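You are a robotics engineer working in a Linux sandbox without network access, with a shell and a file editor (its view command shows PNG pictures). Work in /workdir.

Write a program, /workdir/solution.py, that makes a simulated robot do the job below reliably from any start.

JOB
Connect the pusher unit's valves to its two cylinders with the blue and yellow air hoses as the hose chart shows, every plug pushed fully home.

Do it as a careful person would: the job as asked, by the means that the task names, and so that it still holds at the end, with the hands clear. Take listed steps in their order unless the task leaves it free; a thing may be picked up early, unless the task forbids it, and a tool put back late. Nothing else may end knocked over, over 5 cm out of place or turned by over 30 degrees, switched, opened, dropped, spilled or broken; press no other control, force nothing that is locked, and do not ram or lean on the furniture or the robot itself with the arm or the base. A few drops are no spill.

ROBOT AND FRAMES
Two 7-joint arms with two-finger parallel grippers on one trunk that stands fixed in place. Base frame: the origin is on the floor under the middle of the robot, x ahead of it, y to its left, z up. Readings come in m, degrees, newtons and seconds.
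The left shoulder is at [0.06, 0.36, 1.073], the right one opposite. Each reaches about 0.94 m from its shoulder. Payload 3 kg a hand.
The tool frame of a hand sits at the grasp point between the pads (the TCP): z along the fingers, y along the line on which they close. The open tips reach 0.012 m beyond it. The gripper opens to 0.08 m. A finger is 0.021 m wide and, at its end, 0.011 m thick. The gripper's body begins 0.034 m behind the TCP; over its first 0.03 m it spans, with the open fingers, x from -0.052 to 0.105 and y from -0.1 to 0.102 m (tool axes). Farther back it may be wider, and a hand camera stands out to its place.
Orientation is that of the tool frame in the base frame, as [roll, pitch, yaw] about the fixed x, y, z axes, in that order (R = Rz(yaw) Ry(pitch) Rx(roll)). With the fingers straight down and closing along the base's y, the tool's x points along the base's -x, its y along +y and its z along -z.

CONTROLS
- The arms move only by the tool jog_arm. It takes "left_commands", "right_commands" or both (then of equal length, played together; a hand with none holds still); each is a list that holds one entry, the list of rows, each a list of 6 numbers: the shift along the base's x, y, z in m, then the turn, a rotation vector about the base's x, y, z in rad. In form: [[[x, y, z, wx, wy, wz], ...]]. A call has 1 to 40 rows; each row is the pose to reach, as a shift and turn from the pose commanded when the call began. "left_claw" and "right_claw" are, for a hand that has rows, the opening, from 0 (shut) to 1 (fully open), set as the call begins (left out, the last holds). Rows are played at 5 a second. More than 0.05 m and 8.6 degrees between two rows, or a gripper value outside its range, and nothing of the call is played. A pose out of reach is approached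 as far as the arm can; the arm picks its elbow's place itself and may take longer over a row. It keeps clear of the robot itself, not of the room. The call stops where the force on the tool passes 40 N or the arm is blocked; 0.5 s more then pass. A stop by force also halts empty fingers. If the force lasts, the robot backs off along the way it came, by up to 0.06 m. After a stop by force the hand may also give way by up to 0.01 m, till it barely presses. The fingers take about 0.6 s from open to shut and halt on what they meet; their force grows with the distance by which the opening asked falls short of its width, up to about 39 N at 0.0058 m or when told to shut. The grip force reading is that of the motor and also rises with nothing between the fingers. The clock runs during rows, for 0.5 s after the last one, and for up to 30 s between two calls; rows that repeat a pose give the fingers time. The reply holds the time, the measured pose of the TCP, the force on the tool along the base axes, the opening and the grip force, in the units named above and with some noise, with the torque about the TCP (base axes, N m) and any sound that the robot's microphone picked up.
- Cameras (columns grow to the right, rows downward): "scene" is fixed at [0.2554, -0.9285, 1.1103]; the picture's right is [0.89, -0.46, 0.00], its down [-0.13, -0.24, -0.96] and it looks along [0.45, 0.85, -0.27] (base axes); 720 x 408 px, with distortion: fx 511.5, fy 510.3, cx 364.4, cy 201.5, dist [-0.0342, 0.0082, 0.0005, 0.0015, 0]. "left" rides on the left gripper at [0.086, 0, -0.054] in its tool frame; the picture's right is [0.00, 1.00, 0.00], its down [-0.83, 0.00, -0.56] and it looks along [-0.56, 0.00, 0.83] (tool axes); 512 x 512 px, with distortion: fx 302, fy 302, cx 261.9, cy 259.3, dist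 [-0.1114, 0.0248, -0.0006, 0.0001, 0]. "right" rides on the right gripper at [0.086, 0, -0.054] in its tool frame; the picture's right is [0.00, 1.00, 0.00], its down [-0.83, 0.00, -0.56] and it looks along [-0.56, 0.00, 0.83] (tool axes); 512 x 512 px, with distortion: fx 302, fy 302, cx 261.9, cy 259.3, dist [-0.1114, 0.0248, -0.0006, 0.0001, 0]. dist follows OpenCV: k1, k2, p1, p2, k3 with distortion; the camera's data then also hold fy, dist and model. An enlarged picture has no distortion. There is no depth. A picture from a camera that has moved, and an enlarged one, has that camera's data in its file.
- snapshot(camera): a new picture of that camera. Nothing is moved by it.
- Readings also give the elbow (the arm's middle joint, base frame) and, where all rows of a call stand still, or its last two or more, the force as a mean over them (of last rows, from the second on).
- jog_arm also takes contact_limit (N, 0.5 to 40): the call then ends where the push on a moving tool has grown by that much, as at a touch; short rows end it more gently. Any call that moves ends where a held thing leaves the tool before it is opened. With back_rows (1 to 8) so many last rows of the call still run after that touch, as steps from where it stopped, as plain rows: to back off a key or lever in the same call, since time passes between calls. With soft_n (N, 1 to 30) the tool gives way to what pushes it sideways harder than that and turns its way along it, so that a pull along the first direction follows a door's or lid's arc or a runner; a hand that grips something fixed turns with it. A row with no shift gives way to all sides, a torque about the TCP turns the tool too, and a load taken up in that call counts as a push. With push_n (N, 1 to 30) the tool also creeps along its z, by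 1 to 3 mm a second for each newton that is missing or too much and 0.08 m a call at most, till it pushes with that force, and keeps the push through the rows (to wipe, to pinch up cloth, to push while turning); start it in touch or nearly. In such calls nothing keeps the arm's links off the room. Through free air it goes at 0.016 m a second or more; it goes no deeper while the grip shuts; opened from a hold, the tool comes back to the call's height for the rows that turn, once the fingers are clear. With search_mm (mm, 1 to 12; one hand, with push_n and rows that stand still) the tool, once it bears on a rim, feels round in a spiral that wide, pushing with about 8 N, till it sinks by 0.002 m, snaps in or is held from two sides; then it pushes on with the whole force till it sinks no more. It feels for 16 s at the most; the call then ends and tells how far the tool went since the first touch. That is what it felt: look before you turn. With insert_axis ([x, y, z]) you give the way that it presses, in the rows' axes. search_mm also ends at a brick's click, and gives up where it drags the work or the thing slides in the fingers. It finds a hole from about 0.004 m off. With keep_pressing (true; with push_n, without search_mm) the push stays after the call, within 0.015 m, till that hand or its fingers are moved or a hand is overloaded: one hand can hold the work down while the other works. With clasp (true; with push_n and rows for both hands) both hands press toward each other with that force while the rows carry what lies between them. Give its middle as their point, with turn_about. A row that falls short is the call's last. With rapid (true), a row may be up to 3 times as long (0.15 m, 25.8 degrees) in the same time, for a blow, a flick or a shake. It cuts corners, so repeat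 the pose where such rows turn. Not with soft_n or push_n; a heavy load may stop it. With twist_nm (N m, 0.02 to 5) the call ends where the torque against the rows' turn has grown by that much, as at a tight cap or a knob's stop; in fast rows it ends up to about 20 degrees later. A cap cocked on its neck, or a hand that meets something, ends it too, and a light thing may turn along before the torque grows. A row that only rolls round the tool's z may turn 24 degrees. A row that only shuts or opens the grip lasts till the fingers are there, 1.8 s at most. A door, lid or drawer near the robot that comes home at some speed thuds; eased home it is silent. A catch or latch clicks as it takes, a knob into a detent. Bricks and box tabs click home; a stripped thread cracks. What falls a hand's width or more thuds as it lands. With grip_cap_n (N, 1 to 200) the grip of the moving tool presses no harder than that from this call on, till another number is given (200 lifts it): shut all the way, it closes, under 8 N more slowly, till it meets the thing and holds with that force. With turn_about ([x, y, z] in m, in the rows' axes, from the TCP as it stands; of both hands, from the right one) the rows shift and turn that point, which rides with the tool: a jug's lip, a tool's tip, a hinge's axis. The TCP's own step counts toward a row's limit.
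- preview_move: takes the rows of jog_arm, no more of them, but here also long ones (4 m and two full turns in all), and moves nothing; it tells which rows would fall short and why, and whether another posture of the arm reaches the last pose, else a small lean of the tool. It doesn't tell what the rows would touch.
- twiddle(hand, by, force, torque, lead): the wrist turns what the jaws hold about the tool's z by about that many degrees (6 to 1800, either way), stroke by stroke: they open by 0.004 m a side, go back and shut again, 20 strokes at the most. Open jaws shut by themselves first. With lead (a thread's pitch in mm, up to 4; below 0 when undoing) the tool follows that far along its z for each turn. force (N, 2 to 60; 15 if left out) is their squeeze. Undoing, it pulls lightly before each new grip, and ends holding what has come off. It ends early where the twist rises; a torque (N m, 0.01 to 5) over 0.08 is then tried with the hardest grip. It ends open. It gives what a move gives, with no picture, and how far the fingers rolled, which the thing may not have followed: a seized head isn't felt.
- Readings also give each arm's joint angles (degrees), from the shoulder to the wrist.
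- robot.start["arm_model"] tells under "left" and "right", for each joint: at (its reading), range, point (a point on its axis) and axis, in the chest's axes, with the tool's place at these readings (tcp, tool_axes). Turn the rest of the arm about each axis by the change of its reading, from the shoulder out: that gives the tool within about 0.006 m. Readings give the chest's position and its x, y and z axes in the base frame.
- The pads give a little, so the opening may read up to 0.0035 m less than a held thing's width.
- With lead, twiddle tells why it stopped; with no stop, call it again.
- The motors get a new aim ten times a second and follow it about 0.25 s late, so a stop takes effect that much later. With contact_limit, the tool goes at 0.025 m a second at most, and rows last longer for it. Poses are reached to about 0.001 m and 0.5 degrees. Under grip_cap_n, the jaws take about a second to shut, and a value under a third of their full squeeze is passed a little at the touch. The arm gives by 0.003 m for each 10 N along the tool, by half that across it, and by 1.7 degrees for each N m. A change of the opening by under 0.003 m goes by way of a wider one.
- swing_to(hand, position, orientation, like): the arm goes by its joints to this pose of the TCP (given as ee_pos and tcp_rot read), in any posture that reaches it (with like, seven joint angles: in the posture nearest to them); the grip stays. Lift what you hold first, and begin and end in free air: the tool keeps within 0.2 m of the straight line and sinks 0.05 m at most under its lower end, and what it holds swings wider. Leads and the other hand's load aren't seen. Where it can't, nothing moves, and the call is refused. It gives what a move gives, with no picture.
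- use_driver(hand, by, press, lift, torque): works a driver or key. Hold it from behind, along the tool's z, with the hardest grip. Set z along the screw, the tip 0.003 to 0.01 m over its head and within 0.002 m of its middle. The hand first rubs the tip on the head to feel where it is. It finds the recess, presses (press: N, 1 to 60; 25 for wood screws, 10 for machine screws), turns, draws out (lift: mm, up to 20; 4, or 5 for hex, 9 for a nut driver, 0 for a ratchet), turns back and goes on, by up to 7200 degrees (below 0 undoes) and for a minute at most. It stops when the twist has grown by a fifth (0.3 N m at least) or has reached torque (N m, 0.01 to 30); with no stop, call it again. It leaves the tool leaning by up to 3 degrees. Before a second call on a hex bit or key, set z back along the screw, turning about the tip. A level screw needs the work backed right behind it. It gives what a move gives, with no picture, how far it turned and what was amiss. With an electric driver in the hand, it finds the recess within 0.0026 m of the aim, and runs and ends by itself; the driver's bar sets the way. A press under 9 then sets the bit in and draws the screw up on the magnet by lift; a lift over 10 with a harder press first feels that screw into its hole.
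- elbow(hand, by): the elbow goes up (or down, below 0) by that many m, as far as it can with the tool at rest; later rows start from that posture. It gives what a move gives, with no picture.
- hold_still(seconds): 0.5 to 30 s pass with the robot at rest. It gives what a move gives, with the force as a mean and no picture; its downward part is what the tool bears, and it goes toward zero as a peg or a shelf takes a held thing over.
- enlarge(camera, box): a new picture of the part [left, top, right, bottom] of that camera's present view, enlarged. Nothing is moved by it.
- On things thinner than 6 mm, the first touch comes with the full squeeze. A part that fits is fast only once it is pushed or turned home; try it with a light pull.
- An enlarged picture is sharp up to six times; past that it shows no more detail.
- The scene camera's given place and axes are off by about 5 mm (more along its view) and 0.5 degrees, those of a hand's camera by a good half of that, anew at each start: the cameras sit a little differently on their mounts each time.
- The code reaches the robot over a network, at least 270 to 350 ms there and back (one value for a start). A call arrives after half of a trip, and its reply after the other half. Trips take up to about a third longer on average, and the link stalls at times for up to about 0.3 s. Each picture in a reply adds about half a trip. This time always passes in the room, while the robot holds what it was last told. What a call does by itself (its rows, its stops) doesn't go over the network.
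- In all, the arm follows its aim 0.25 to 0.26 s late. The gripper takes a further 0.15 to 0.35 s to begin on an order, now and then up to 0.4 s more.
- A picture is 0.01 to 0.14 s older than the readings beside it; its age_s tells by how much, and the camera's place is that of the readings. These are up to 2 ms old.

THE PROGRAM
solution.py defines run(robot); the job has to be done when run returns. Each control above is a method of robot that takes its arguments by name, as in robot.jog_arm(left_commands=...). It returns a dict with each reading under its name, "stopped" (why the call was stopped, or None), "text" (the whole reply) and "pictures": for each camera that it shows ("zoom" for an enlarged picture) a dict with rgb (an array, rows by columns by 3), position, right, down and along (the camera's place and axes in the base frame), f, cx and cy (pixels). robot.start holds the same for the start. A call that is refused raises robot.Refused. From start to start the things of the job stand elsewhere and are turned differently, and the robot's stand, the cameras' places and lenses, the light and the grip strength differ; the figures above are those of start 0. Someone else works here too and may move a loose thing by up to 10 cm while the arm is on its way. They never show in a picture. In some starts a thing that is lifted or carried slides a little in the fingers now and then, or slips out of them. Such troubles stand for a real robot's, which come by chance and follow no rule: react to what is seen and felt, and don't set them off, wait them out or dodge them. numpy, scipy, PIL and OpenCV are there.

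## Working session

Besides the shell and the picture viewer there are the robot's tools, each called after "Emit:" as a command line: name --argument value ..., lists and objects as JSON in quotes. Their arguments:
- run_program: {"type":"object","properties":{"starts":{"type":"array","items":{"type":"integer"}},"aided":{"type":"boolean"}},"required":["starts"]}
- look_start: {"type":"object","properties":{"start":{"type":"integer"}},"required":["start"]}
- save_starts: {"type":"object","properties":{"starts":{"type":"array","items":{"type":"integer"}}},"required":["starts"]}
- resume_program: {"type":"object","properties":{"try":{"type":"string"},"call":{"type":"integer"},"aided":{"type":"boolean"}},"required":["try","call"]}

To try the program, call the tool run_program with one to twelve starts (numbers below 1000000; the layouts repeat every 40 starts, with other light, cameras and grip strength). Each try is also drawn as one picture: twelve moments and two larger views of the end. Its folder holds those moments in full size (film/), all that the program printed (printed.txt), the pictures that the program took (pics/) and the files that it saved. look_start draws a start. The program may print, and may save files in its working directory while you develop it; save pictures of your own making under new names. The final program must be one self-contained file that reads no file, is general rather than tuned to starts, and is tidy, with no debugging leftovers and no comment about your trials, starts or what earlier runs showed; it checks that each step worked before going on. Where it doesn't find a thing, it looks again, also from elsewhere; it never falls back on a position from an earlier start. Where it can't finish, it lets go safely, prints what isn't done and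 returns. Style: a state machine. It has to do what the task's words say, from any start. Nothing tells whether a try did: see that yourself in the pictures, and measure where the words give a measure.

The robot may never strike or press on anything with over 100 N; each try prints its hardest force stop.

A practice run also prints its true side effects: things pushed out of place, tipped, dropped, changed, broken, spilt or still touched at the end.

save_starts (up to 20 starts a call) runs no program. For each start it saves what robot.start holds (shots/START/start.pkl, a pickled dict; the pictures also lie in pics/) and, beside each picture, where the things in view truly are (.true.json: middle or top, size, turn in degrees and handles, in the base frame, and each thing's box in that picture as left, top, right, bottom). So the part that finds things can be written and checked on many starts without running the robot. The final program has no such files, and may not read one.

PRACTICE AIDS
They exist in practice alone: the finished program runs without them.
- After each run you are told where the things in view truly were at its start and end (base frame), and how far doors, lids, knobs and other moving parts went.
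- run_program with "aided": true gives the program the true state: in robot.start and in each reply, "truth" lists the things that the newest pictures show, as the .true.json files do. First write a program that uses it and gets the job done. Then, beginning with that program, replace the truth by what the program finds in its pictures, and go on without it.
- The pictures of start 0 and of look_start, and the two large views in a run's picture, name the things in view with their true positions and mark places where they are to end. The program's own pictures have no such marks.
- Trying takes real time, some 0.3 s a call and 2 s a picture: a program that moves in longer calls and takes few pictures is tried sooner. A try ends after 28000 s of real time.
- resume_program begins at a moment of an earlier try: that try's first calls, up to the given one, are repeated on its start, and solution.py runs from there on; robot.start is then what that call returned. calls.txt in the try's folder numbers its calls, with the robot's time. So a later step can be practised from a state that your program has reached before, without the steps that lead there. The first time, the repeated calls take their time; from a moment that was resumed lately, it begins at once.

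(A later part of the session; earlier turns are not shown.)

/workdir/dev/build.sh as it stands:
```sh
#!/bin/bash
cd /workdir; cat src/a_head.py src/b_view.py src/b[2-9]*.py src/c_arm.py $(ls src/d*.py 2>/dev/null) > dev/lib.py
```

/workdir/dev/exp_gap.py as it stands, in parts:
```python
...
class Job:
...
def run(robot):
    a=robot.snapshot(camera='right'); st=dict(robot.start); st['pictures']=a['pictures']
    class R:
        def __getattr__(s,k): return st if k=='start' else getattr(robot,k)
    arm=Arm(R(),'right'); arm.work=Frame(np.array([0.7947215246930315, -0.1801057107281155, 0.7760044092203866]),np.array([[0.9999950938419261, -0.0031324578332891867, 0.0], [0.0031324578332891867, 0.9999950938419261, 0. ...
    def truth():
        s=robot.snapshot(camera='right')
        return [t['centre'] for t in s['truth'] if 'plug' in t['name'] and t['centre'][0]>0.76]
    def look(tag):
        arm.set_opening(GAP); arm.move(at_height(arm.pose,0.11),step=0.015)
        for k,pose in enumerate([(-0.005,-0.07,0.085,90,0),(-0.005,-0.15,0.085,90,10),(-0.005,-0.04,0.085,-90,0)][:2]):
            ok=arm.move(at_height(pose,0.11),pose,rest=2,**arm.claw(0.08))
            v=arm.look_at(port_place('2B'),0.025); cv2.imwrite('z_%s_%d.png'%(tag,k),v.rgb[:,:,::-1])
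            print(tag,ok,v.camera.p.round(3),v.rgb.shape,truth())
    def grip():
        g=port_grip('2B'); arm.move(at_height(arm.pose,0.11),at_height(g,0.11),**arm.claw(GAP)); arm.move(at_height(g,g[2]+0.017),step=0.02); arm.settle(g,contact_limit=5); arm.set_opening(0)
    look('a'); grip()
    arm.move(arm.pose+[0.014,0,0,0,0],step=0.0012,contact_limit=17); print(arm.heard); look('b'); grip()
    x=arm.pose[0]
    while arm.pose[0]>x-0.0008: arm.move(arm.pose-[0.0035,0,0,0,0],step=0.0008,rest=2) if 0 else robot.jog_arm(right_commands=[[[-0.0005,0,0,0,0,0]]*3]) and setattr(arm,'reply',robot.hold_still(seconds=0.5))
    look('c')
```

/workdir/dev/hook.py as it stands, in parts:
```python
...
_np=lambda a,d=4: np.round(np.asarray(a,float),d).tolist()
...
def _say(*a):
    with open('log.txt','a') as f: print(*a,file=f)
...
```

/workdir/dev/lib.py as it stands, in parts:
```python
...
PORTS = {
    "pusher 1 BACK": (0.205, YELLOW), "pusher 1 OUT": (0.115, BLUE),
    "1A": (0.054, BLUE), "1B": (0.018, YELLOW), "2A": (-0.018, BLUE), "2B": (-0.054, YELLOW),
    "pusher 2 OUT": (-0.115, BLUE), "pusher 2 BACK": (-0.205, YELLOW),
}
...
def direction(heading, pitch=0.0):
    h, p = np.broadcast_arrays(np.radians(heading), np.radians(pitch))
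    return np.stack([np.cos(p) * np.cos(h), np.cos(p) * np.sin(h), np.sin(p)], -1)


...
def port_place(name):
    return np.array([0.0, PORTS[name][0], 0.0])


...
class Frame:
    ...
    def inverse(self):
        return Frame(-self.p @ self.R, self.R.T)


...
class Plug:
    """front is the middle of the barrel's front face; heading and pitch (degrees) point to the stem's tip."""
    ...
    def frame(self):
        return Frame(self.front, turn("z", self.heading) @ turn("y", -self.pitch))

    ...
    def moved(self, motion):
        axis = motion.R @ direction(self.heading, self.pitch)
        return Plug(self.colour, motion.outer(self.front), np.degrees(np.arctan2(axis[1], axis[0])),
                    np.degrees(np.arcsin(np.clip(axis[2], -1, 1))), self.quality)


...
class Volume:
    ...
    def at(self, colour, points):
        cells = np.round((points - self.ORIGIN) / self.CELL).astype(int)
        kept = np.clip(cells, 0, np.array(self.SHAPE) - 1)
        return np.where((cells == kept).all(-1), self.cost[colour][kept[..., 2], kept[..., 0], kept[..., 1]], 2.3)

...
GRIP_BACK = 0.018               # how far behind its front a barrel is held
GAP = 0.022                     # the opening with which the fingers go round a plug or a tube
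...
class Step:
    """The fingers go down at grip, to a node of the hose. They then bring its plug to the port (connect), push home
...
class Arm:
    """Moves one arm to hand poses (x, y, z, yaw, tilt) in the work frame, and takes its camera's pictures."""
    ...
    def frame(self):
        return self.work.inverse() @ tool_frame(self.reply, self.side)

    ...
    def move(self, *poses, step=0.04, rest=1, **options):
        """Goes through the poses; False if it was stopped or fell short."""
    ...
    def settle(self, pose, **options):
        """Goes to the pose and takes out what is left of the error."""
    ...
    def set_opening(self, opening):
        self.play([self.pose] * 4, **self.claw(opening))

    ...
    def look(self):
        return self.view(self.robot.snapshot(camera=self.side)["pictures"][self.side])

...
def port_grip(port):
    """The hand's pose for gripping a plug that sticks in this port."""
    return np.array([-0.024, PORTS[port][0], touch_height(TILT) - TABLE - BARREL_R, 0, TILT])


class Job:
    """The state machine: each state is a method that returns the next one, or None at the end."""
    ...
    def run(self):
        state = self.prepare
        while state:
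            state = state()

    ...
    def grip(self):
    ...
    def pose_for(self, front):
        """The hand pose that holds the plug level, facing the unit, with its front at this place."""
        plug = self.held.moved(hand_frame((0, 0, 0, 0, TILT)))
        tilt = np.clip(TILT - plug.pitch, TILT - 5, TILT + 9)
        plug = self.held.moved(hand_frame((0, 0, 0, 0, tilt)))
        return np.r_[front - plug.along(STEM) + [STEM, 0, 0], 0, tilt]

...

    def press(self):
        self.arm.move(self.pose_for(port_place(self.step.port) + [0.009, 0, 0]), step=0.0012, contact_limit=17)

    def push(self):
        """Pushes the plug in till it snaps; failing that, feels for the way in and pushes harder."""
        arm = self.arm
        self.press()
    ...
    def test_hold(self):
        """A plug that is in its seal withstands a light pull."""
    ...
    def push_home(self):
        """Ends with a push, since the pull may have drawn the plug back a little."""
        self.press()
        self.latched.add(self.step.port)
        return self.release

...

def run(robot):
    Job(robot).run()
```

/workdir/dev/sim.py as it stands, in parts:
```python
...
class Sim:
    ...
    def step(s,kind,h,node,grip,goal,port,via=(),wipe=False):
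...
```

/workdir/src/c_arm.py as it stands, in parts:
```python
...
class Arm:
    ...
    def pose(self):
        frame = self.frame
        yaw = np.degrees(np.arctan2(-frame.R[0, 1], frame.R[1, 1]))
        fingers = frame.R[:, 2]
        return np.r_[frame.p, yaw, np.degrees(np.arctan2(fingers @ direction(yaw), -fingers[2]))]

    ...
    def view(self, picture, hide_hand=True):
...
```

```bash
cd /workdir; cat dev/mk.sh; cat >> dev/hook.py <<'E'

_rg=ring_gap
def ring_gap(view,name):
    g=_rg(view,name); _SHORT.append(' %.2f'%(1000*g)); _say('   gap',name,round(1000*g,2),_np(view.camera.p,3)); return g
PULL=True
if PULL:
    _ph=Job.push_home; _K2=[0]
    def _push_home(self):
        if self.checks==0:
            _K2[0]+=1
            d={2:0.0006,5:0.0015,7:0.004}.get(_K2[0])
            if d:
                arm=self.arm; x=arm.pose[0]
                for _ in range(30):
                    arm.reply=self.robot.jog_arm(right_commands=[[[-0.0006,0,0,0,0,0]]*3])
                    if arm.pose[0]<x-d: break
                _SHORT.append('{pulled %.1f}'%(1000*(x-arm.pose[0]))); self.latched.add(self.step.port); return self.release
        return _ph(self)
    _push_home.__name__='push_home'; Job.push_home=_push_home
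E
bash dev/mk.sh; python -c "import solution"
```

```text
#!/bin/bash
cd /workdir; bash dev/build.sh; cat dev/lib.py dev/hook.py > solution.py; python3 -c "import ast;ast.parse(open('solution.py').read())"
exit 0
```

Emit:
run_program --starts '[129,132,133,134,135,136]'

```text
start 129: the program ran to its end; ended at 1556 s after 532 calls; force stops 0; side effects: none; picture: runs/052_start129/film.png
truly, at the start (base frame, m): blue air hose middle [0.653, -0.26, 0.745]; blue hose plug middle [0.59, -0.079, 0.747], turned 20.0 degrees; blue hose plug middle [0.704, -0.445, 0.747], turned -166.0 degrees; yellow air hose middle [0.645, -0.06, 0.745]; yellow hose plug middle [0.683, 0.128, 0.747], turned 169.0 degrees; yellow hose plug middle [0.59, -0.244, 0.747], turned -42.0 degrees; blue air hose middle [0.645, -0.194, 0.743]; blue hose plug middle [0.706, -0.012, 0.747], turned 163.0 degrees; blue hose plug middle [0.572, -0.371, 0.747], turned -27.0 degrees; yellow air hose middle [0.761, -0.138, 0.743]; yellow hose plug middle [0.761, 0.054, 0.747], turned -180.0 degrees; yellow hose plug middle [0.764, -0.33, 0.747], turned 1.0 degrees; bronze filter middle [0.705, -0.62, 0.757], turned 0.0 degrees
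truly, at the end (base frame, m): blue air hose middle [0.687, -0.093, 0.758]; blue hose plug middle [0.787, -0.126, 0.776], turned -98.0 degrees; blue hose plug middle [0.787, -0.065, 0.776], turned 98.0 degrees; yellow air hose middle [0.696, -0.07, 0.76]; yellow hose plug middle [0.787, -0.162, 0.776], turned 90.0 degrees; yellow hose plug middle [0.787, 0.025, 0.776], turned 91.0 degrees; blue air hose middle [0.688, -0.246, 0.757]; blue hose plug middle [0.787, -0.295, 0.776], turned 88.0 degrees; blue hose plug middle [0.787, -0.198, 0.776], turned 91.0 degrees; yellow air hose middle [0.692, -0.31, 0.757]; yellow hose plug middle [0.787, -0.385, 0.776], turned -88.0 degrees; yellow hose plug middle [0.787, -0.234, 0.776], turned -90.0 degrees
Done: 1A to pusher 1 OUT.
Done: 1B to pusher 1 BACK.
Done: 2A to pusher 2 OUT.
Done: 2B to pusher 2 BACK.
 rake p 1B p p 1BACK{pulled 0.8} p 2B 2BACK p p p p 1A{pulled 1.7} 1OUT 2A{pulled 6.0} 2OUT 0.00 0.00 0.00 6.55 0.00 1.55 0.00 0.75 reseat reseat reseat 0.00 0.00 0.00 0.00 0.00 0.00 0.00 0.00 | real 1630

start 132: the program ran to its end; ended at 1235 s after 435 calls; force stops 0; side effects: none; picture: runs/052_start132/film.png
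truly, at the start (base frame, m): blue air hose middle [0.622, -0.076, 0.745]; blue hose plug middle [0.655, 0.112, 0.747], turned 175.0 degrees; blue hose plug middle [0.565, -0.259, 0.747], turned -26.0 degrees; yellow air hose middle [0.597, -0.116, 0.743]; yellow hose plug middle [0.568, 0.073, 0.747], turned -175.0 degrees; yellow hose plug middle [0.645, -0.302, 0.747], turned 15.0 degrees; blue air hose middle [0.679, -0.246, 0.743]; blue hose plug middle [0.683, -0.054, 0.747], turned 179.0 degrees; blue hose plug middle [0.676, -0.438, 0.747], turned -1.0 degrees; yellow air hose middle [0.718, -0.056, 0.743]; yellow hose plug middle [0.712, 0.135, 0.747], turned -178.0 degrees; yellow hose plug middle [0.726, -0.248, 0.747], turned 2.0 degrees; guide pillar middle [0.7, 0.225, 0.784], turned 0.0 degrees; guide pillar middle [0.75, 0.225, 0.784], turned 0.0 degrees; guide pillar middle [0.8, 0.225, 0.784], turned 0.0 degrees; thick guide pillar middle [0.85, 0.225, 0.784], turned 0.0 degrees
truly, at the end (base frame, m): blue air hose middle [0.688, -0.095, 0.758]; blue hose plug middle [0.787, -0.065, 0.776], turned 89.0 degrees; blue hose plug middle [0.787, -0.126, 0.776], turned 90.0 degrees; yellow air hose middle [0.695, -0.069, 0.762]; yellow hose plug middle [0.787, -0.162, 0.776], turned -93.0 degrees; yellow hose plug middle [0.787, 0.025, 0.776], turned 98.0 degrees; blue air hose middle [0.689, -0.243, 0.757]; blue hose plug middle [0.787, -0.295, 0.776], turned 92.0 degrees; blue hose plug middle [0.787, -0.198, 0.776], turned 90.0 degrees; yellow air hose middle [0.69, -0.309, 0.762]; yellow hose plug middle [0.787, -0.234, 0.776], turned -89.0 degrees; yellow hose plug middle [0.787, -0.385, 0.776], turned -90.0 degrees
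Done: 1A to pusher 1 OUT.
Done: 1B to pusher 1 BACK.
Done: 2A to pusher 2 OUT.
Done: 2B to pusher 2 BACK.
 p 2A 2OUT{pulled 1.3} rake 2B p 2BACK 1A{pulled 1.7} 1OUT 1B{pulled 5.1} 1BACK 0.00 1.03 0.00 0.00 4.93 1.60 0.00 0.00 reseat reseat reseat 0.00 0.00 0.00 0.00 0.00 0.00 0.00 0.00 | real 1270

start 133: the program ran to its end; ended at 1135 s after 394 calls; force stops 0; side effects: none; picture: runs/052_start133/film.png
truly, at the start (base frame, m): blue air hose middle [0.622, -0.293, 0.743]; blue hose plug middle [0.651, -0.103, 0.747], turned 172.0 degrees; blue hose plug middle [0.596, -0.483, 0.747], turned -8.0 degrees; yellow air hose middle [0.6, -0.103, 0.743]; yellow hose plug middle [0.59, 0.088, 0.747], turned -177.0 degrees; yellow hose plug middle [0.611, -0.295, 0.747], turned 3.0 degrees; blue air hose middle [0.685, -0.108, 0.743]; blue hose plug middle [0.71, 0.082, 0.747], turned 172.0 degrees; blue hose plug middle [0.666, -0.299, 0.747], turned -6.0 degrees; yellow air hose middle [0.709, -0.277, 0.743]; yellow hose plug middle [0.722, -0.086, 0.747], turned 171.0 degrees; yellow hose plug middle [0.716, -0.468, 0.747], turned 3.0 degrees; guide pillar middle [0.7, 0.225, 0.784], turned 0.0 degrees; guide pillar middle [0.75, 0.225, 0.784], turned 0.0 degrees; guide pillar middle [0.8, 0.225, 0.784], turned 0.0 degrees; cavity insert middle [0.62, 0.315, 0.752], turned 6.0 degrees
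truly, at the end (base frame, m): blue air hose middle [0.689, -0.247, 0.757]; blue hose plug middle [0.787, -0.295, 0.776], turned -87.0 degrees; blue hose plug middle [0.787, -0.198, 0.776], turned -90.0 degrees; yellow air hose middle [0.695, -0.07, 0.762]; yellow hose plug middle [0.787, -0.162, 0.776], turned 89.0 degrees; yellow hose plug middle [0.787, 0.025, 0.776], turned 91.0 degrees; blue air hose middle [0.688, -0.092, 0.757]; blue hose plug middle [0.787, -0.065, 0.776], turned -95.0 degrees; blue hose plug middle [0.787, -0.126, 0.776], turned 92.0 degrees; yellow air hose middle [0.691, -0.308, 0.76]; yellow hose plug middle [0.787, -0.385, 0.776], turned 87.0 degrees; yellow hose plug middle [0.787, -0.234, 0.776], turned -136.0 degrees
Done: 1A to pusher 1 OUT.
Done: 1B to pusher 1 BACK.
Done: 2A to pusher 2 OUT.
Done: 2B to pusher 2 BACK.
 1A 1OUT{pulled 1.2} 1B 1BACK 2A{pulled 1.8} 2OUT rake 2B{pulled 6.4} 2BACK 0.00 0.00 6.05 1.50 0.00 0.00 1.05 0.00 reseat reseat reseat 0.00 0.00 0.00 0.00 0.00 0.00 0.00 0.00 | real 1186

start 134: the program ran to its end; ended at 1294 s after 442 calls; force stops 1, the hardest at 40 N; side effects: none; picture: runs/052_start134/film.png
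truly, at the start (base frame, m): blue air hose middle [0.66, -0.064, 0.745]; blue hose plug middle [0.728, 0.115, 0.747], turned 161.0 degrees; blue hose plug middle [0.6, -0.246, 0.747], turned -16.0 degrees; yellow air hose middle [0.666, -0.099, 0.743]; yellow hose plug middle [0.623, 0.08, 0.747], turned 29.0 degrees; yellow hose plug middle [0.625, -0.279, 0.747], turned 156.0 degrees; blue air hose middle [0.747, -0.161, 0.745]; blue hose plug middle [0.748, 0.029, 0.747], turned 4.0 degrees; blue hose plug middle [0.699, -0.343, 0.747], turned 156.0 degrees; yellow air hose middle [0.755, -0.298, 0.743]; yellow hose plug middle [0.742, -0.107, 0.747], turned -179.0 degrees; yellow hose plug middle [0.767, -0.489, 0.747], turned -1.0 degrees; guide pillar middle [0.7, 0.225, 0.784], turned 0.0 degrees; guide pillar middle [0.75, 0.225, 0.784], turned 0.0 degrees; cavity insert middle [0.62, 0.315, 0.752], turned 6.0 degrees; guide pillar middle [0.8, 0.225, 0.784], turned 0.0 degrees
truly, at the end (base frame, m): blue air hose middle [0.688, -0.242, 0.757]; blue hose plug middle [0.787, -0.295, 0.776], turned 90.0 degrees; blue hose plug middle [0.787, -0.198, 0.776], turned 89.0 degrees; yellow air hose middle [0.694, -0.068, 0.762]; yellow hose plug middle [0.787, -0.162, 0.776], turned 91.0 degrees; yellow hose plug middle [0.787, 0.025, 0.776], turned 91.0 degrees; blue air hose middle [0.688, -0.091, 0.757]; blue hose plug middle [0.787, -0.065, 0.776], turned -90.0 degrees; blue hose plug middle [0.787, -0.126, 0.776], turned -90.0 degrees; yellow air hose middle [0.691, -0.311, 0.762]; yellow hose plug middle [0.787, -0.385, 0.776], turned 94.0 degrees; yellow hose plug middle [0.787, -0.234, 0.776], turned -82.0 degrees
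Done: 1A to pusher 1 OUT.
Done: 1B to pusher 1 BACK.
Done: 2A to pusher 2 OUT.
Done: 2B to pusher 2 BACK.
 wipe 2A[test_hold>regr] 2OUT{pulled 1.0} p 1A 1OUT 2B{pulled 2.1} 2BACK[test_hold>regr] 1B{pulled 5.4} 1BACK 0.00 1.13 1.60 0.00 5.50 0.00 0.00 0.00 reseat reseat reseat 0.00 0.00 0.00 0.00 0.00 0.00 0.00 0.00 | real 1375

start 135: the program ran to its end; ended at 1270 s after 425 calls; force stops 0; side effects: none; picture: runs/052_start135/film.png
truly, at the start (base frame, m): blue air hose middle [0.603, -0.093, 0.743]; blue hose plug middle [0.61, 0.099, 0.747], turned 178.0 degrees; blue hose plug middle [0.597, -0.285, 0.747], turned -2.0 degrees; yellow air hose middle [0.64, -0.157, 0.743]; yellow hose plug middle [0.638, 0.035, 0.747], turned -179.0 degrees; yellow hose plug middle [0.644, -0.349, 0.747], turned 1.0 degrees; blue air hose middle [0.719, -0.276, 0.743]; blue hose plug middle [0.664, -0.093, 0.747], turned -163.0 degrees; blue hose plug middle [0.769, -0.462, 0.747], turned 12.0 degrees; yellow air hose middle [0.739, -0.188, 0.745]; yellow hose plug middle [0.726, -0.003, 0.747], turned -161.0 degrees; yellow hose plug middle [0.674, -0.361, 0.747], turned -50.0 degrees; guide pillar middle [0.7, 0.225, 0.784], turned 0.0 degrees; guide pillar middle [0.75, 0.225, 0.784], turned 0.0 degrees; guide pillar middle [0.8, 0.225, 0.784], turned 0.0 degrees; bronze filter middle [0.705, -0.62, 0.757], turned 0.0 degrees
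truly, at the end (base frame, m): blue air hose middle [0.688, -0.247, 0.758]; blue hose plug middle [0.787, -0.295, 0.776], turned 90.0 degrees; blue hose plug middle [0.787, -0.198, 0.776], turned 95.0 degrees; yellow air hose middle [0.696, -0.069, 0.758]; yellow hose plug middle [0.787, -0.162, 0.776], turned 93.0 degrees; yellow hose plug middle [0.787, 0.025, 0.776], turned 91.0 degrees; blue air hose middle [0.687, -0.095, 0.758]; blue hose plug middle [0.787, -0.126, 0.776], turned -91.0 degrees; blue hose plug middle [0.787, -0.065, 0.775], turned -98.0 degrees; yellow air hose middle [0.692, -0.309, 0.758]; yellow hose plug middle [0.787, -0.385, 0.776], turned 90.0 degrees; yellow hose plug middle [0.787, -0.234, 0.776], turned 87.0 degrees
Done: 1A to pusher 1 OUT.
Done: 1B to pusher 1 BACK.
Done: 2A to pusher 2 OUT.
Done: 2B to pusher 2 BACK.
 2B[test_hold>regr] 2A[test_hold>regr]{pulled 0.7} 2OUT p 2BACK p 1B{pulled 1.7} 1BACK 1A{pulled 5.5} 1OUT 0.00 0.00 0.00 0.62 1.70 6.48 0.05 0.00 reseat reseat reseat 0.00 0.00 0.00 0.00 0.00 0.00 0.03 0.00 | real 1312

start 136: the program ran to its end; ended at 1502 s after 491 calls; force stops 0; side effects: none; picture: runs/052_start136/film.png
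truly, at the start (base frame, m): blue air hose middle [0.596, -0.086, 0.743]; blue hose plug middle [0.6, 0.106, 0.747], turned 179.0 degrees; blue hose plug middle [0.594, -0.278, 0.747], turned -1.0 degrees; yellow air hose middle [0.714, -0.118, 0.745]; yellow hose plug middle [0.646, 0.062, 0.747], turned 21.0 degrees; yellow hose plug middle [0.78, -0.298, 0.747], turned -159.0 degrees; blue air hose middle [0.676, -0.284, 0.743]; blue hose plug middle [0.655, -0.094, 0.747], turned -180.0 degrees; blue hose plug middle [0.72, -0.47, 0.747], turned 15.0 degrees; yellow air hose middle [0.697, -0.193, 0.745]; yellow hose plug middle [0.726, -0.004, 0.747], turned 174.0 degrees; yellow hose plug middle [0.646, -0.377, 0.747], turned -36.0 degrees; guide pillar middle [0.7, 0.225, 0.784], turned 0.0 degrees; guide pillar middle [0.75, 0.225, 0.784], turned 0.0 degrees; guide pillar middle [0.8, 0.225, 0.784], turned 0.0 degrees; thick guide pillar middle [0.85, 0.225, 0.784], turned 0.0 degrees
truly, at the end (base frame, m): blue air hose middle [0.689, -0.251, 0.759]; blue hose plug middle [0.787, -0.295, 0.776], turned -90.0 degrees; blue hose plug middle [0.787, -0.198, 0.776], turned -90.0 degrees; yellow air hose middle [0.691, -0.308, 0.762]; yellow hose plug middle [0.787, -0.234, 0.776], turned 90.0 degrees; yellow hose plug middle [0.787, -0.385, 0.776], turned -86.0 degrees; blue air hose middle [0.687, -0.095, 0.759]; blue hose plug middle [0.787, -0.126, 0.776], turned 92.0 degrees; blue hose plug middle [0.787, -0.065, 0.776], turned 90.0 degrees; yellow air hose middle [0.697, -0.069, 0.757]; yellow hose plug middle [0.787, 0.025, 0.776], turned 91.0 degrees; yellow hose plug middle [0.787, -0.162, 0.776], turned 90.0 degrees
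Done: 1A to pusher 1 OUT.
Done: 1B to pusher 1 BACK.
Done: 2A to pusher 2 OUT.
Done: 2B to pusher 2 BACK.
 2A[inspect>take] 2A p P 2OUT{pulled 1.6} p 1B 2B 1BACK{pulled 1.9} 2BACK[test_hold>regr] 1A{pulled 4.4} 1OUT 0.00 1.68 0.00 0.00 0.00 3.08 0.00 1.65 reseat reseat reseat 0.00 0.00 0.00 0.00 0.00 0.00 0.00 0.00 | real 1565
```

```bash
cd /workdir; grep -n -B7 -A5 "passed its limit" runs/052_start134/log.txt | cut -c1-300; echo; grep -h -B7 "^regrip" runs/052_start13[456]/log.txt | grep -E "play|--" | cut -c1-200; echo; grep -h -A1 "^push_home" runs/052_start13[23]/log.txt | grep play | cut -c1-190 | head -16
```

```text
272-push (call 178)
273-   play 179 27 -> [-0.0103, 0.1132, 0.0081] [0.0, 28.7] at [-0.0148, 0.1136, 0.0075] [0.0, 28.2] w 0.0126 q (52, 64, -34, 83, 41, 18, 4) F [-14.4, -1.2, 0.9] {'contact_limit': 17} t 573.1  snap
274-test_hold (call 179)
275-   play 180 19 -> [-0.0288, 0.1136, 0.0075] [0.0, 28.2] at [-0.015, 0.1134, 0.0074] [0.1, 28.8] w 0.0126 q (52, 64, -33, 83, 42, 17, 3) F [-0.5, 0.3, 0.6] {'contact_limit': 5} t 575.7 stopped in row 8 (right hand): the force on the tool changed by as much as was asked; the commanded  
276-push_home (call 180)
277-   play 181 5 -> [-0.0103, 0.1132, 0.0081] [0.0, 28.7] at [-0.0149, 0.1136, 0.0075] [0.0, 28.4] w 0.0126 q (52, 64, -34, 83, 41, 18, 4) F [-13.3, -0.8, 0.8] {'contact_limit': 17} t 577.5  
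278-release (call 181)
279:   play 182 4 -> [-0.0149, 0.1136, 0.0075] [0.0, 28.4] at [-0.0108, 0.1131, 0.0101] [-0.3, 28.6] w 0.0223 q (52, 64, -34, 82, 41, 18, 4) F [-0.7, -0.9, -1.0] {'right_claw': 0.27499999999999997} t 579.4 stopped in row 3 (right hand): the force on the tool passed its limit at 40 N (the readings ar
280-   play 183 8 -> [-0.0108, 0.1131, 0.11] [-0.3, 28.6] at [-0.0114, 0.1127, 0.1094] [-0.3, 28.6] w 0.0224 q (56, 54, -39, 88, 37, 24, 6) F [-1.0, 0.4, 0.3] {} t 581.9  
281-survey (call 183)
282-   play 184 7 -> [-0.17, 0.22, 0.235] [0.0, 0.0] at [-0.1711, 0.2198, 0.2372] [0.3, 0.1] w 0.0802 q (70, 36, -46, 86, 27, 68, 19) F [-0.5, 0.6, -0.6] {'right_claw': 1.0} t 584.2  
283-   view 40 call 185
284-   play 186 5 -> [-0.1, 0.08, 0.21] [0.0, -15.0] at [-0.0998, 0.079, 0.2089] [-0.1, -15.1] w 0.0802 q (47, 46, -41, 70, 32, 88, 6) F [-0.3, -0.2, -0.2] {'right_claw': 1.0} t 586.8  

   play 65 3 -> [-0.0401, -0.0203, 0.0078] [0.0, 20.4] at [-0.0401, -0.0197, 0.0072] [0.2, 20.4] w 0.0127 q (48, 56, -36, 96, 56, 23, -20) F [0.1, -0.6, 0.2] {'contact_limit': 5} t 185.5  
   play 66 3 -> [-0.0401, -0.0203, 0.0078] [0.0, 20.4] at [-0.04, -0.0215, 0.0078] [-0.4, 20.4] w 0.0127 q (49, 57, -37, 96, 58, 24, -20) F [-0.8, 0.1, -0.6] {'contact_limit': 5} t 186.9  
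   play 67 27 -> [-0.0091, -0.0203, 0.0078] [0.0, 20.4] at [-0.0341, -0.0216, 0.0081] [-0.3, 20.3] w 0.0127 q (48, 58, -37, 95, 57, 24, -19) F [-3.2, -0.9, 1.3] {'contact_limit': 17} t 189.8 stopped i
   play 68 2 -> [-0.0341, -0.0216, 0.0081] [-0.3, 20.3] at [-0.02, -0.0198, 0.0089] [0.6, 18.7] w 0.0127 q (46, 59, -37, 90, 54, 28, -18) F [-2.6, -0.2, 1.4] {'push_n': 24, 'search_mm': 4, 'insert_axi
   play 69 19 -> [-0.034, -0.0198, 0.0089] [0.6, 18.7] at [-0.02, -0.0198, 0.0089] [0.7, 18.7] w 0.0127 q (46, 59, -37, 90, 54, 28, -18) F [-0.3, 0.0, 0.2] {'contact_limit': 5} t 195.3 stopped in row 
--
   play 236 3 -> [-0.0406, -0.2071, 0.007] [0.0, 25.0] at [-0.0408, -0.2083, 0.007] [-0.2, 24.8] w 0.0129 q (17, 47, -15, 103, 55, 9, -44) F [-0.3, -0.3, 0.0] {'contact_limit': 5} t 781.3  
   play 237 3 -> [-0.0406, -0.2071, 0.007] [0.0, 25.0] at [-0.0405, -0.206, 0.0078] [0.1, 24.9] w 0.0129 q (17, 47, -15, 103, 54, 9, -43) F [0.0, -0.3, 0.2] {'contact_limit': 5} t 782.8  
   play 238 27 -> [-0.0096, -0.2071, 0.007] [0.0, 25.0] at [-0.0247, -0.2064, 0.0068] [0.2, 24.6] w 0.0129 q (17, 49, -17, 99, 53, 11, -41) F [3.4, 0.4, -1.7] {'contact_limit': 17} t 787.2 stopped in 
   play 239 2 -> [-0.0247, -0.2064, 0.0068] [0.2, 24.6] at [-0.0216, -0.2064, 0.0088] [0.3, 23.6] w 0.0129 q (18, 49, -18, 99, 50, 13, -39) F [-2.1, 0.6, 0.0] {'push_n': 24, 'search_mm': 4, 'insert_ax
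   play 240 19 -> [-0.0356, -0.2064, 0.0088] [0.3, 23.6] at [-0.0216, -0.2064, 0.0088] [0.3, 23.7] w 0.0129 q (18, 49, -18, 99, 50, 13, -39) F [-0.9, -0.9, 0.2] {'contact_limit': 5} t 797.8 stopped in
--
   play 41 3 -> [-0.0399, -0.0544, 0.0086] [0.0, 19.9] at [-0.0393, -0.0547, 0.0086] [-0.4, 19.6] w 0.0123 q (41, 53, -31, 98, 51, 21, -21) F [0.4, 0.3, -0.7] {'contact_limit': 5} t 122.7  
   play 42 3 -> [-0.0399, -0.0544, 0.0086] [0.0, 19.9] at [-0.0394, -0.0545, 0.0086] [0.1, 19.9] w 0.0123 q (41, 53, -31, 98, 51, 20, -21) F [1.2, -0.4, 0.4] {'contact_limit': 5} t 124.1  
   play 43 27 -> [-0.0089, -0.0544, 0.0086] [0.0, 19.9] at [-0.032, -0.0548, 0.0084] [0.1, 19.9] w 0.0123 q (41, 54, -31, 97, 51, 21, -20) F [-1.9, 0.5, 0.0] {'contact_limit': 17} t 127.5 stopped in r
   play 44 2 -> [-0.032, -0.0548, 0.0084] [0.1, 19.9] at [-0.0179, -0.0538, 0.0115] [0.3, 19.4] w 0.0123 q (39, 55, -31, 93, 49, 24, -19) F [-2.0, 0.0, -0.3] {'push_n': 24, 'search_mm': 4, 'insert_axi
   play 45 19 -> [-0.0319, -0.0538, 0.0115] [0.3, 19.4] at [-0.018, -0.0537, 0.0114] [0.3, 19.6] w 0.0123 q (39, 55, -31, 93, 49, 23, -19) F [-1.6, 0.1, -0.7] {'contact_limit': 5} t 135.0 stopped in r
--
   play 80 3 -> [-0.039, -0.0187, 0.007] [0.0, 15.0] at [-0.0387, -0.0193, 0.0066] [0.0, 15.1] w 0.0126 q (50, 59, -41, 93, 57, 33, -18) F [0.4, 0.8, 0.1] {'contact_limit': 5} t 269.0  
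   play 81 3 -> [-0.039, -0.0187, 0.007] [0.0, 15.0] at [-0.0391, -0.0181, 0.0075] [0.0, 15.1] w 0.0126 q (50, 59, -42, 93, 57, 33, -18) F [0.1, 0.3, -0.4] {'contact_limit': 5} t 270.5  
   play 82 27 -> [-0.008, -0.0187, 0.007] [0.0, 15.0] at [-0.0228, -0.0177, 0.0079] [0.2, 14.5] w 0.0126 q (48, 61, -42, 88, 55, 35, -16) F [-0.9, -0.4, 1.1] {'contact_limit': 17} t 275.0 stopped in r
   play 83 2 -> [-0.0228, -0.0177, 0.0079] [0.2, 14.5] at [-0.0165, -0.0176, 0.012] [0.1, 13.3] w 0.0126 q (46, 61, -40, 86, 51, 37, -14) F [-1.5, 0.5, 0.4] {'push_n': 24, 'search_mm': 4, 'insert_axis
   play 84 19 -> [-0.0305, -0.0176, 0.012] [0.1, 13.3] at [-0.0165, -0.0176, 0.012] [0.1, 13.3] w 0.0126 q (46, 61, -40, 86, 51, 37, -14) F [-0.1, -0.4, 0.0] {'contact_limit': 5} t 293.8 stopped in ro
--
   play 281 3 -> [-0.0407, -0.2062, 0.0081] [0.0, 24.8] at [-0.0406, -0.2056, 0.0077] [-0.2, 25.0] w 0.0126 q (6, 45, -5, 106, 31, 3, -27) F [0.3, -0.1, -0.6] {'contact_limit': 5} t 983.6  
   play 282 3 -> [-0.0407, -0.2062, 0.0081] [0.0, 24.8] at [-0.0406, -0.2057, 0.0065] [-0.2, 25.0] w 0.0126 q (6, 45, -4, 106, 31, 3, -27) F [-0.2, 0.6, -0.3] {'contact_limit': 5} t 985.0  
   play 283 27 -> [-0.0097, -0.2062, 0.0081] [0.0, 24.8] at [-0.0261, -0.2059, 0.0073] [0.2, 24.2] w 0.0126 q (7, 47, -6, 102, 30, 7, -26) F [-2.7, 1.3, -0.1] {'contact_limit': 17} t 989.5 stopped in 
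   play 284 2 -> [-0.0261, -0.2059, 0.0073] [0.2, 24.2] at [-0.0224, -0.2064, 0.0102] [0.0, 24.8] w 0.0126 q (5, 47, -5, 102, 29, 6, -25) F [-7.8, -1.6, 1.9] {'push_n': 24, 'search_mm': 4, 'insert_axi
   play 285 19 -> [-0.0364, -0.2064, 0.0102] [0.0, 24.8] at [-0.0224, -0.2063, 0.0101] [0.0, 25.0] w 0.0126 q (6, 47, -6, 102, 28, 6, -24) F [-0.1, 0.4, 2.7] {'contact_limit': 5} t 1009.1 stopped in r

   play 60 11 -> [-0.0092, -0.018, 0.0075] [0.0, 21.5] at [-0.0206, -0.0178, 0.0078] [0.5, 21.0] w 0.0123 q (30, 51, -17, 95, 25, 15, -2) F [-1.5, 2.6, 0.0] {'contact_limit': 17} t 179.5 sto
   play 134 12 -> [-0.0092, -0.0537, 0.007] [0.0, 21.5] at [-0.022, -0.0531, 0.0078] [0.1, 21.2] w 0.0122 q (23, 49, -13, 98, 17, 13, 0) F [-2.8, -1.4, 0.6] {'contact_limit': 17} t 433.2 sto
   play 180 10 -> [-0.0092, -0.2045, 0.0085] [0.0, 20.9] at [-0.0195, -0.2042, 0.0086] [-0.0, 20.5] w 0.0126 q (-5, 47, 3, 100, -4, 11, 0) F [-1.2, 1.4, 0.8] {'contact_limit': 17} t 570.0 st
   play 239 11 -> [-0.0091, 0.1154, 0.008] [0.0, 21.1] at [-0.0205, 0.116, 0.0083] [-0.7, 20.9] w 0.0126 q (48, 62, -31, 81, 33, 26, 9) F [-0.3, -0.8, 1.6] {'contact_limit': 17} t 783.7 stop
   play 297 11 -> [-0.0092, 0.205, 0.0085] [0.0, 21.3] at [-0.0202, 0.2058, 0.009] [-0.3, 20.9] w 0.0125 q (48, 67, -27, 66, 22, 33, 23) F [-1.4, -0.4, 2.3] {'contact_limit': 17} t 984.1 sto
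   play 338 14 -> [-0.009, -0.115, 0.0084] [0.0, 20.2] at [-0.0231, -0.1145, 0.01] [0.5, 18.5] w 0.0123 q (26, 50, -20, 97, 36, 19, -18) F [-1.6, 1.0, 0.2] {'contact_limit': 17} t 1066.5 sto
   play 362 14 -> [-0.009, 0.054, 0.0076] [0.0, 20.2] at [-0.0233, 0.0547, 0.0094] [0.1, 18.2] w 0.0123 q (38, 55, -22, 88, 26, 24, 5) F [-1.3, 0.6, -0.3] {'contact_limit': 17} t 1122.6 stop
   play 384 10 -> [-0.009, 0.018, 0.0073] [0.0, 20.2] at [-0.0187, 0.0192, 0.0083] [-1.0, 18.5] w 0.0125 q (35, 54, -21, 90, 25, 22, 3) F [-6.4, -1.7, -2.1] {'contact_limit': 17} t 1185.3 st
   play 45 12 -> [-0.0091, 0.0534, 0.0092] [0.0, 20.7] at [-0.0212, 0.0539, 0.0095] [-0.2, 20.5] w 0.0128 q (25, 52, -7, 90, -4, 18, 25) F [0.9, 0.4, -0.5] {'contact_limit': 17} t 134.2 stop
   play 102 10 -> [-0.009, 0.0171, 0.0095] [0.0, 20.2] at [-0.019, 0.0178, 0.0094] [-0.0, 19.7] w 0.0125 q (18, 50, -3, 92, -8, 18, 24) F [-1.4, 0.6, -0.6] {'contact_limit': 17} t 327.0 stop
   play 129 10 -> [-0.009, 0.2037, 0.0099] [0.0, 20.2] at [-0.0187, 0.2047, 0.01] [0.1, 20.4] w 0.0126 q (41, 65, -18, 66, 9, 32, 29) F [-2.5, 0.9, 1.7] {'contact_limit': 17} t 399.6 stopped
   play 188 11 -> [-0.0094, -0.1157, 0.0083] [0.0, 22.7] at [-0.0208, -0.115, 0.0086] [0.0, 22.3] w 0.0126 q (23, 49, -17, 99, 35, 12, -18) F [-0.2, 0.1, -0.6] {'contact_limit': 17} t 613.9 
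   play 262 12 -> [-0.0093, -0.2055, 0.0093] [0.0, 21.5] at [-0.0216, -0.2051, 0.0095] [0.2, 21.3] w 0.0125 q (14, 48, -14, 99, 38, 14, -29) F [-0.8, 0.5, -0.9] {'contact_limit': 17} t 875.5
   play 300 13 -> [-0.009, -0.018, 0.0082] [0.0, 20.1] at [-0.0223, -0.0183, 0.0085] [0.2, 20.0] w 0.0127 q (29, 51, -17, 95, 22, 16, 0) F [-0.2, 0.9, 0.6] {'contact_limit': 17} t 960.6 stop
   play 322 13 -> [-0.009, 0.115, 0.0079] [0.0, 20.0] at [-0.0222, 0.1149, 0.01] [-0.1, 19.1] w 0.0129 q (38, 57, -18, 82, 12, 25, 19) F [0.5, 0.2, -0.3] {'contact_limit': 17} t 1023.0 stopp
   play 344 9 -> [-0.009, -0.0541, 0.0077] [0.0, 20.2] at [-0.0175, -0.0542, 0.0082] [0.1, 18.7] w 0.0124 q (24, 50, -14, 95, 18, 17, 0) F [-2.4, 1.3, -1.0] {'contact_limit': 17} t 1085.7 st
```

```bash
cd /workdir; python - <<'E'
import cv2,glob,os,numpy as np
rows=[]
for r in (132,134,135,136):
    fs=sorted(glob.glob('runs/052_start%d/pics/*zoom.png'%r),key=lambda f:int(os.path.basename(f).split('_')[0]))[-16:-8]
    rows.append(np.hstack([cv2.resize(cv2.imread(f),(180,180),interpolation=cv2.INTER_AREA) for f in fs]))
cv2.imwrite('dev/m.png',np.vstack(rows))
E
```

```text
(no output)
```

View /workdir/dev/m.png

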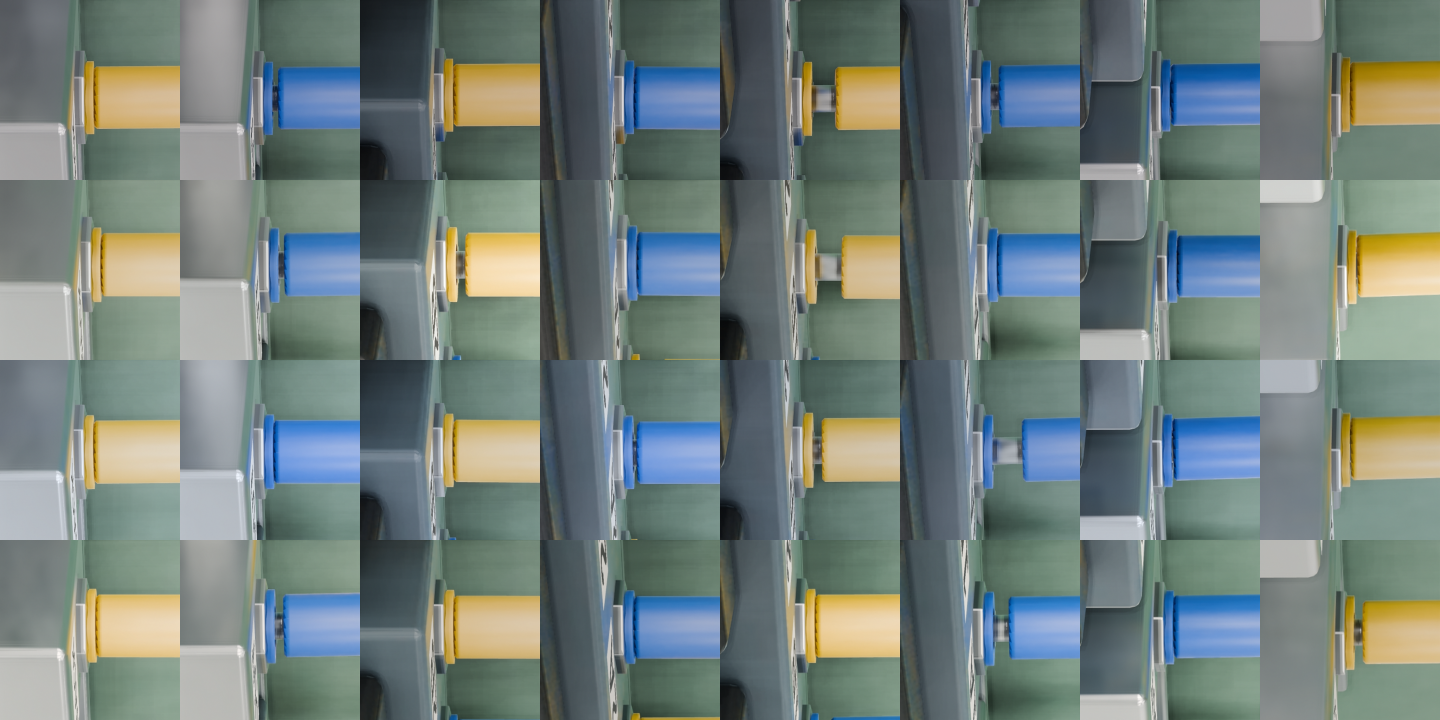

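```bash
cd /workdir; python - <<'E'
def sub(f,a,b):
    s=open(f).read(); assert s.count(a)==1,(f,a,s.count(a)); open(f,'w').write(s.replace(a,b))
J='src/d_job.py'
sub(J,'''    def press(self):
        self.arm.move(self.pose_for(port_place(self.step.port) + [0.009, 0, 0]), step=0.0012, contact_limit=17)
''','''    def press(self):
        """Pushes the held plug into its port, aiming beyond home; returns the pose aimed at."""
        aim = self.pose_for(port_place(self.step.port) + [0.009, 0, 0])
        self.arm.move(aim, step=0.0012, contact_limit=17)
        return aim
''')
sub(J,'''        """Ends with a push, since the pull may have drawn the plug back a little."""
        self.press()
''','''        """Ends with a push, since the pull may have drawn the plug back a little. Then the arm is eased, so that
        it doesn't spring forward as the fingers open."""
        arm = self.arm
        aim = self.press()
        if not arm.reply["stopped"]:
            arm.play([2 * arm.pose - aim] * 3)
''')
E
sed -i 's/^PULL=True/PULL=False/' dev/hook.py; bash dev/build.sh; awk 'length>120' dev/lib.py; python - <<'E'
e=open('dev/exp_gap.py').read(); e=e[e.rindex('def run(robot)'):e.index("    look('a'); grip()")]
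e=e.replace("arm=Arm(R(),'right');","job=Job(R()); arm=job.arm;")
e+='''    arm.set_opening(GAP); arm.settle(port_grip('2B'),contact_limit=5); arm.set_opening(0)
    job.step=Step('reseat',None,2,port_grip('2B'),None,'2B')
    job.held=Plug(1,np.r_[arm.pose[:2],0]+GRIP_BACK*direction(arm.pose[3]),arm.pose[3]).moved(arm.frame.inverse())
    play=arm.play
    def p(rows,**o):
        r=play(rows,**o); print(np.round(rows[-1],4),arm.pose.round(4),arm.reply['right_wrist_force'],arm.width,(arm.reply['stopped'] or '')[:20],arm.reply.get('heard')); return r
    arm.play=p
    print(job.push().__name__, job.test_hold().__name__, truth())
    for beyond in (0.004,0.0025):
        job.held=Plug(1,np.r_[arm.pose[0]*0+0.009-beyond,PORTS['2B'][0],0],0.0).moved(arm.frame.inverse())
        print(job.push_home().__name__,truth())
    arm.set_opening(GAP); print(truth())
'''
open('solution.py','w').write(open('dev/lib.py').read()+'\n\n'+e)
E
```

```text
(no output)
```

Emit:
resume_program --try "045_start129" --call 76 --aided true

```text
start 129: the program ran to its end; ended at 270 s after 16 calls; force stops 0; side effects: none; picture: runs/053_start129/film.png
truly, at the start (base frame, m): blue air hose middle [0.653, -0.26, 0.745]; blue hose plug middle [0.59, -0.079, 0.747], turned 20.0 degrees; blue hose plug middle [0.704, -0.445, 0.747], turned -166.0 degrees; yellow air hose middle [0.645, -0.06, 0.745]; yellow hose plug middle [0.683, 0.128, 0.747], turned 169.0 degrees; yellow hose plug middle [0.59, -0.244, 0.747], turned -42.0 degrees; blue air hose middle [0.645, -0.194, 0.743]; blue hose plug middle [0.706, -0.012, 0.747], turned 163.0 degrees; blue hose plug middle [0.572, -0.371, 0.747], turned -27.0 degrees; yellow air hose middle [0.761, -0.138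, 0.743]; yellow hose plug middle [0.761, 0.054, 0.747], turned -180.0 degrees; yellow hose plug middle [0.764, -0.33, 0.747], turned 1.0 degrees; bronze filter middle [0.705, -0.62, 0.757], turned 0.0 degrees
truly, at the end (base frame, m): blue air hose middle [0.651, -0.261, 0.745]; blue hose plug middle [0.594, -0.077, 0.747], turned -162.0 degrees; blue hose plug middle [0.709, -0.443, 0.747], turned 19.0 degrees; yellow air hose middle [0.648, -0.061, 0.746]; yellow hose plug middle [0.697, 0.124, 0.748], turned 169.0 degrees; yellow hose plug middle [0.603, -0.248, 0.747], turned -15.0 degrees; blue air hose middle [0.641, -0.194, 0.743]; blue hose plug middle [0.705, -0.013, 0.747], turned 159.0 degrees; blue hose plug middle [0.571, -0.372, 0.747], turned -26.0 degrees; yellow air hose middle [0.655, -0.339, 0.751]; yellow hose plug middle [0.592, -0.514, 0.747], turned 171.0 degrees; yellow hose plug middle [0.787, -0.234, 0.776], turned -88.0 degrees; bronze filter middle [0.755, -0.62, 0.757], turned 0.0 degrees; bronze filter middle [0.805, -0.62, 0.757], turned 0.0 degrees; bronze filter middle [0.705, -0.62, 0.757], turned 0.0 degrees
[-9.00e-03 -5.40e-02  7.40e-03  0.00e+00  2.01e+01] [-1.89e-02 -5.41e-02  7.20e-03 -7.95e-02  2.01e+01] [-0.4, 0.8, 0.5] 0.0122 stopped in row 10 (r snap
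[-3.29e-02 -5.41e-02  7.20e-03 -7.95e-02  2.01e+01] [-1.89e-02 -5.40e-02  7.20e-03 -7.95e-02  2.01e+01] [-0.6, 0.3, 0.9] 0.0122 stopped in row 3 (ri None
test_hold push_home [[0.787, -0.234, 0.776]]
[-1.49e-02 -5.41e-02  7.20e-03  0.00e+00  2.01e+01] [-1.89e-02 -5.40e-02  7.30e-03 -7.95e-02  1.99e+01] [-11.3, -0.4, 2.8] 0.0122  None
[-2.29e-02 -5.40e-02  7.40e-03 -1.59e-01  1.97e+01] [-1.89000e-02 -5.41000e-02  7.40000e-03 -7.83000e-02  1.97005e+01] [0.0, 0.0, 1.1] 0.0122  None
release [[0.787, -0.234, 0.776]]
[-1.64000e-02 -5.42000e-02  7.40000e-03  0.00000e+00  1.97006e+01] [-1.89000e-02 -5.41000e-02  7.30000e-03 -1.35000e-02  1.99001e+01] [-7.0, -0.2, 0.9] 0.0122  None
[-2.14000e-02 -5.41000e-02  7.20000e-03 -2.70000e-02  2.00995e+01] [-1.89000e-02 -5.41000e-02  7.20000e-03 -1.37000e-02  2.00001e+01] [-0.1, 0.4, -0.7] 0.0122  None
release [[0.787, -0.234, 0.776]]
[-1.89000e-02 -5.41000e-02  7.20000e-03 -1.37000e-02  2.00001e+01] [-1.89000e-02 -5.41000e-02  7.20000e-03 -1.37000e-02  2.00001e+01] [-0.2, 0.9, 0.1] 0.0224  None
[[0.787, -0.234, 0.776]]
```

```bash
cd /workdir; bash dev/build.sh; cp dev/lib.py solution.py; cp solution.py solution_final_b.py; rm -rf src_final; cp -r src src_final; awk 'length>120' solution.py | wc -l; python -c "import solution"; grep -n -i -E "open\(|pickle|truth|debug|trial|TODO|_say|PULL" solution.py | grep -v -i "pull" ; diff src_043/d_job.py src/d_job.py | grep -E '^>' | cut -c3-
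```

```text
0
MOST_GAP = 0.0005               # between the ring and the barrel of a plug that is fully home
MOST_CHECKS = 4
        self.latched = set()        # ports whose plug has gone in and withstood a pull
        self.home = set()           # those of them whose plug was seen to be fully home at the end
        self.steps = self.relooks = self.attempts = self.checks = 0
        self.snapped = False        # whether the last straight push ended with a snap
        self.relooks = 0
        """Chooses the next step. A plug that sticks in a port unlatched comes first."""
        if {port for hose in self.hoses for port in hose.ports} <= self.latched:
            return self.check_home
        if self.steps > MOST_STEPS:
                if port and port not in self.latched:
    def check_home(self):
        """Looks along the row at each ring. A plug that stands off its ring has to be pushed again."""
        arm, home = self.arm, set()
        self.checks += 1
        for port in sorted(self.latched, key=PORTS.get):
            arm.move((-0.005, min(PORTS[port][0], 0.04), TRAVEL_HEIGHT, 90, 10), rest=2)
            if ring_gap(arm.look_at(port_place(port), 0.02), port) < MOST_GAP:
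                home.add(port)
        arm.move(FREE_POSE)
        if home == self.latched or self.checks == MOST_CHECKS:
            self.home = home
            return self.finish
        self.latched = home
        return self.plan

        return self.arm.move(way[0], way[-1], step=0.015, rest=0, contact_limit=10)
        return self.release if self.arm.move(goal, step=0.01, contact_limit=8) else self.set_back
        arm.move(*self.way[:2], step=0.015, contact_limit=8)
    def press(self):
        """Pushes the held plug into its port, aiming beyond home; returns the pose aimed at."""
        aim = self.pose_for(port_place(self.step.port) + [0.009, 0, 0])
        self.arm.move(aim, step=0.0012, contact_limit=17)
        return aim

        self.press()
        self.snapped = "snap" in str(arm.reply.get("heard", ""))
        if not self.snapped:
        """A plug that is in its seal withstands a light pull."""
        arm = self.arm
        start = arm.pose
        arm.move(start - [0.014, 0, 0, 0, 0], step=0.0008, contact_limit=5)
        if not arm.reply["stopped"] or start[0] - arm.pose[0] > 0.003:
        return self.push_home if self.snapped or self.step.kind == "reseat" else self.regrip

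    def push_home(self):
        """Ends with a push, since the pull may have drawn the plug back a little. Then the arm is eased, so that
        it doesn't spring forward as the fingers open."""
        arm = self.arm
        aim = self.press()
        if not arm.reply["stopped"]:
            arm.play([2 * arm.pose - aim] * 3)
        self.latched.add(self.step.port)
        """Takes a new hold of a plug that was felt into its port, so that the fingers don't cant it."""
            elif not {valve, cylinder} <= self.joined & self.home:
```

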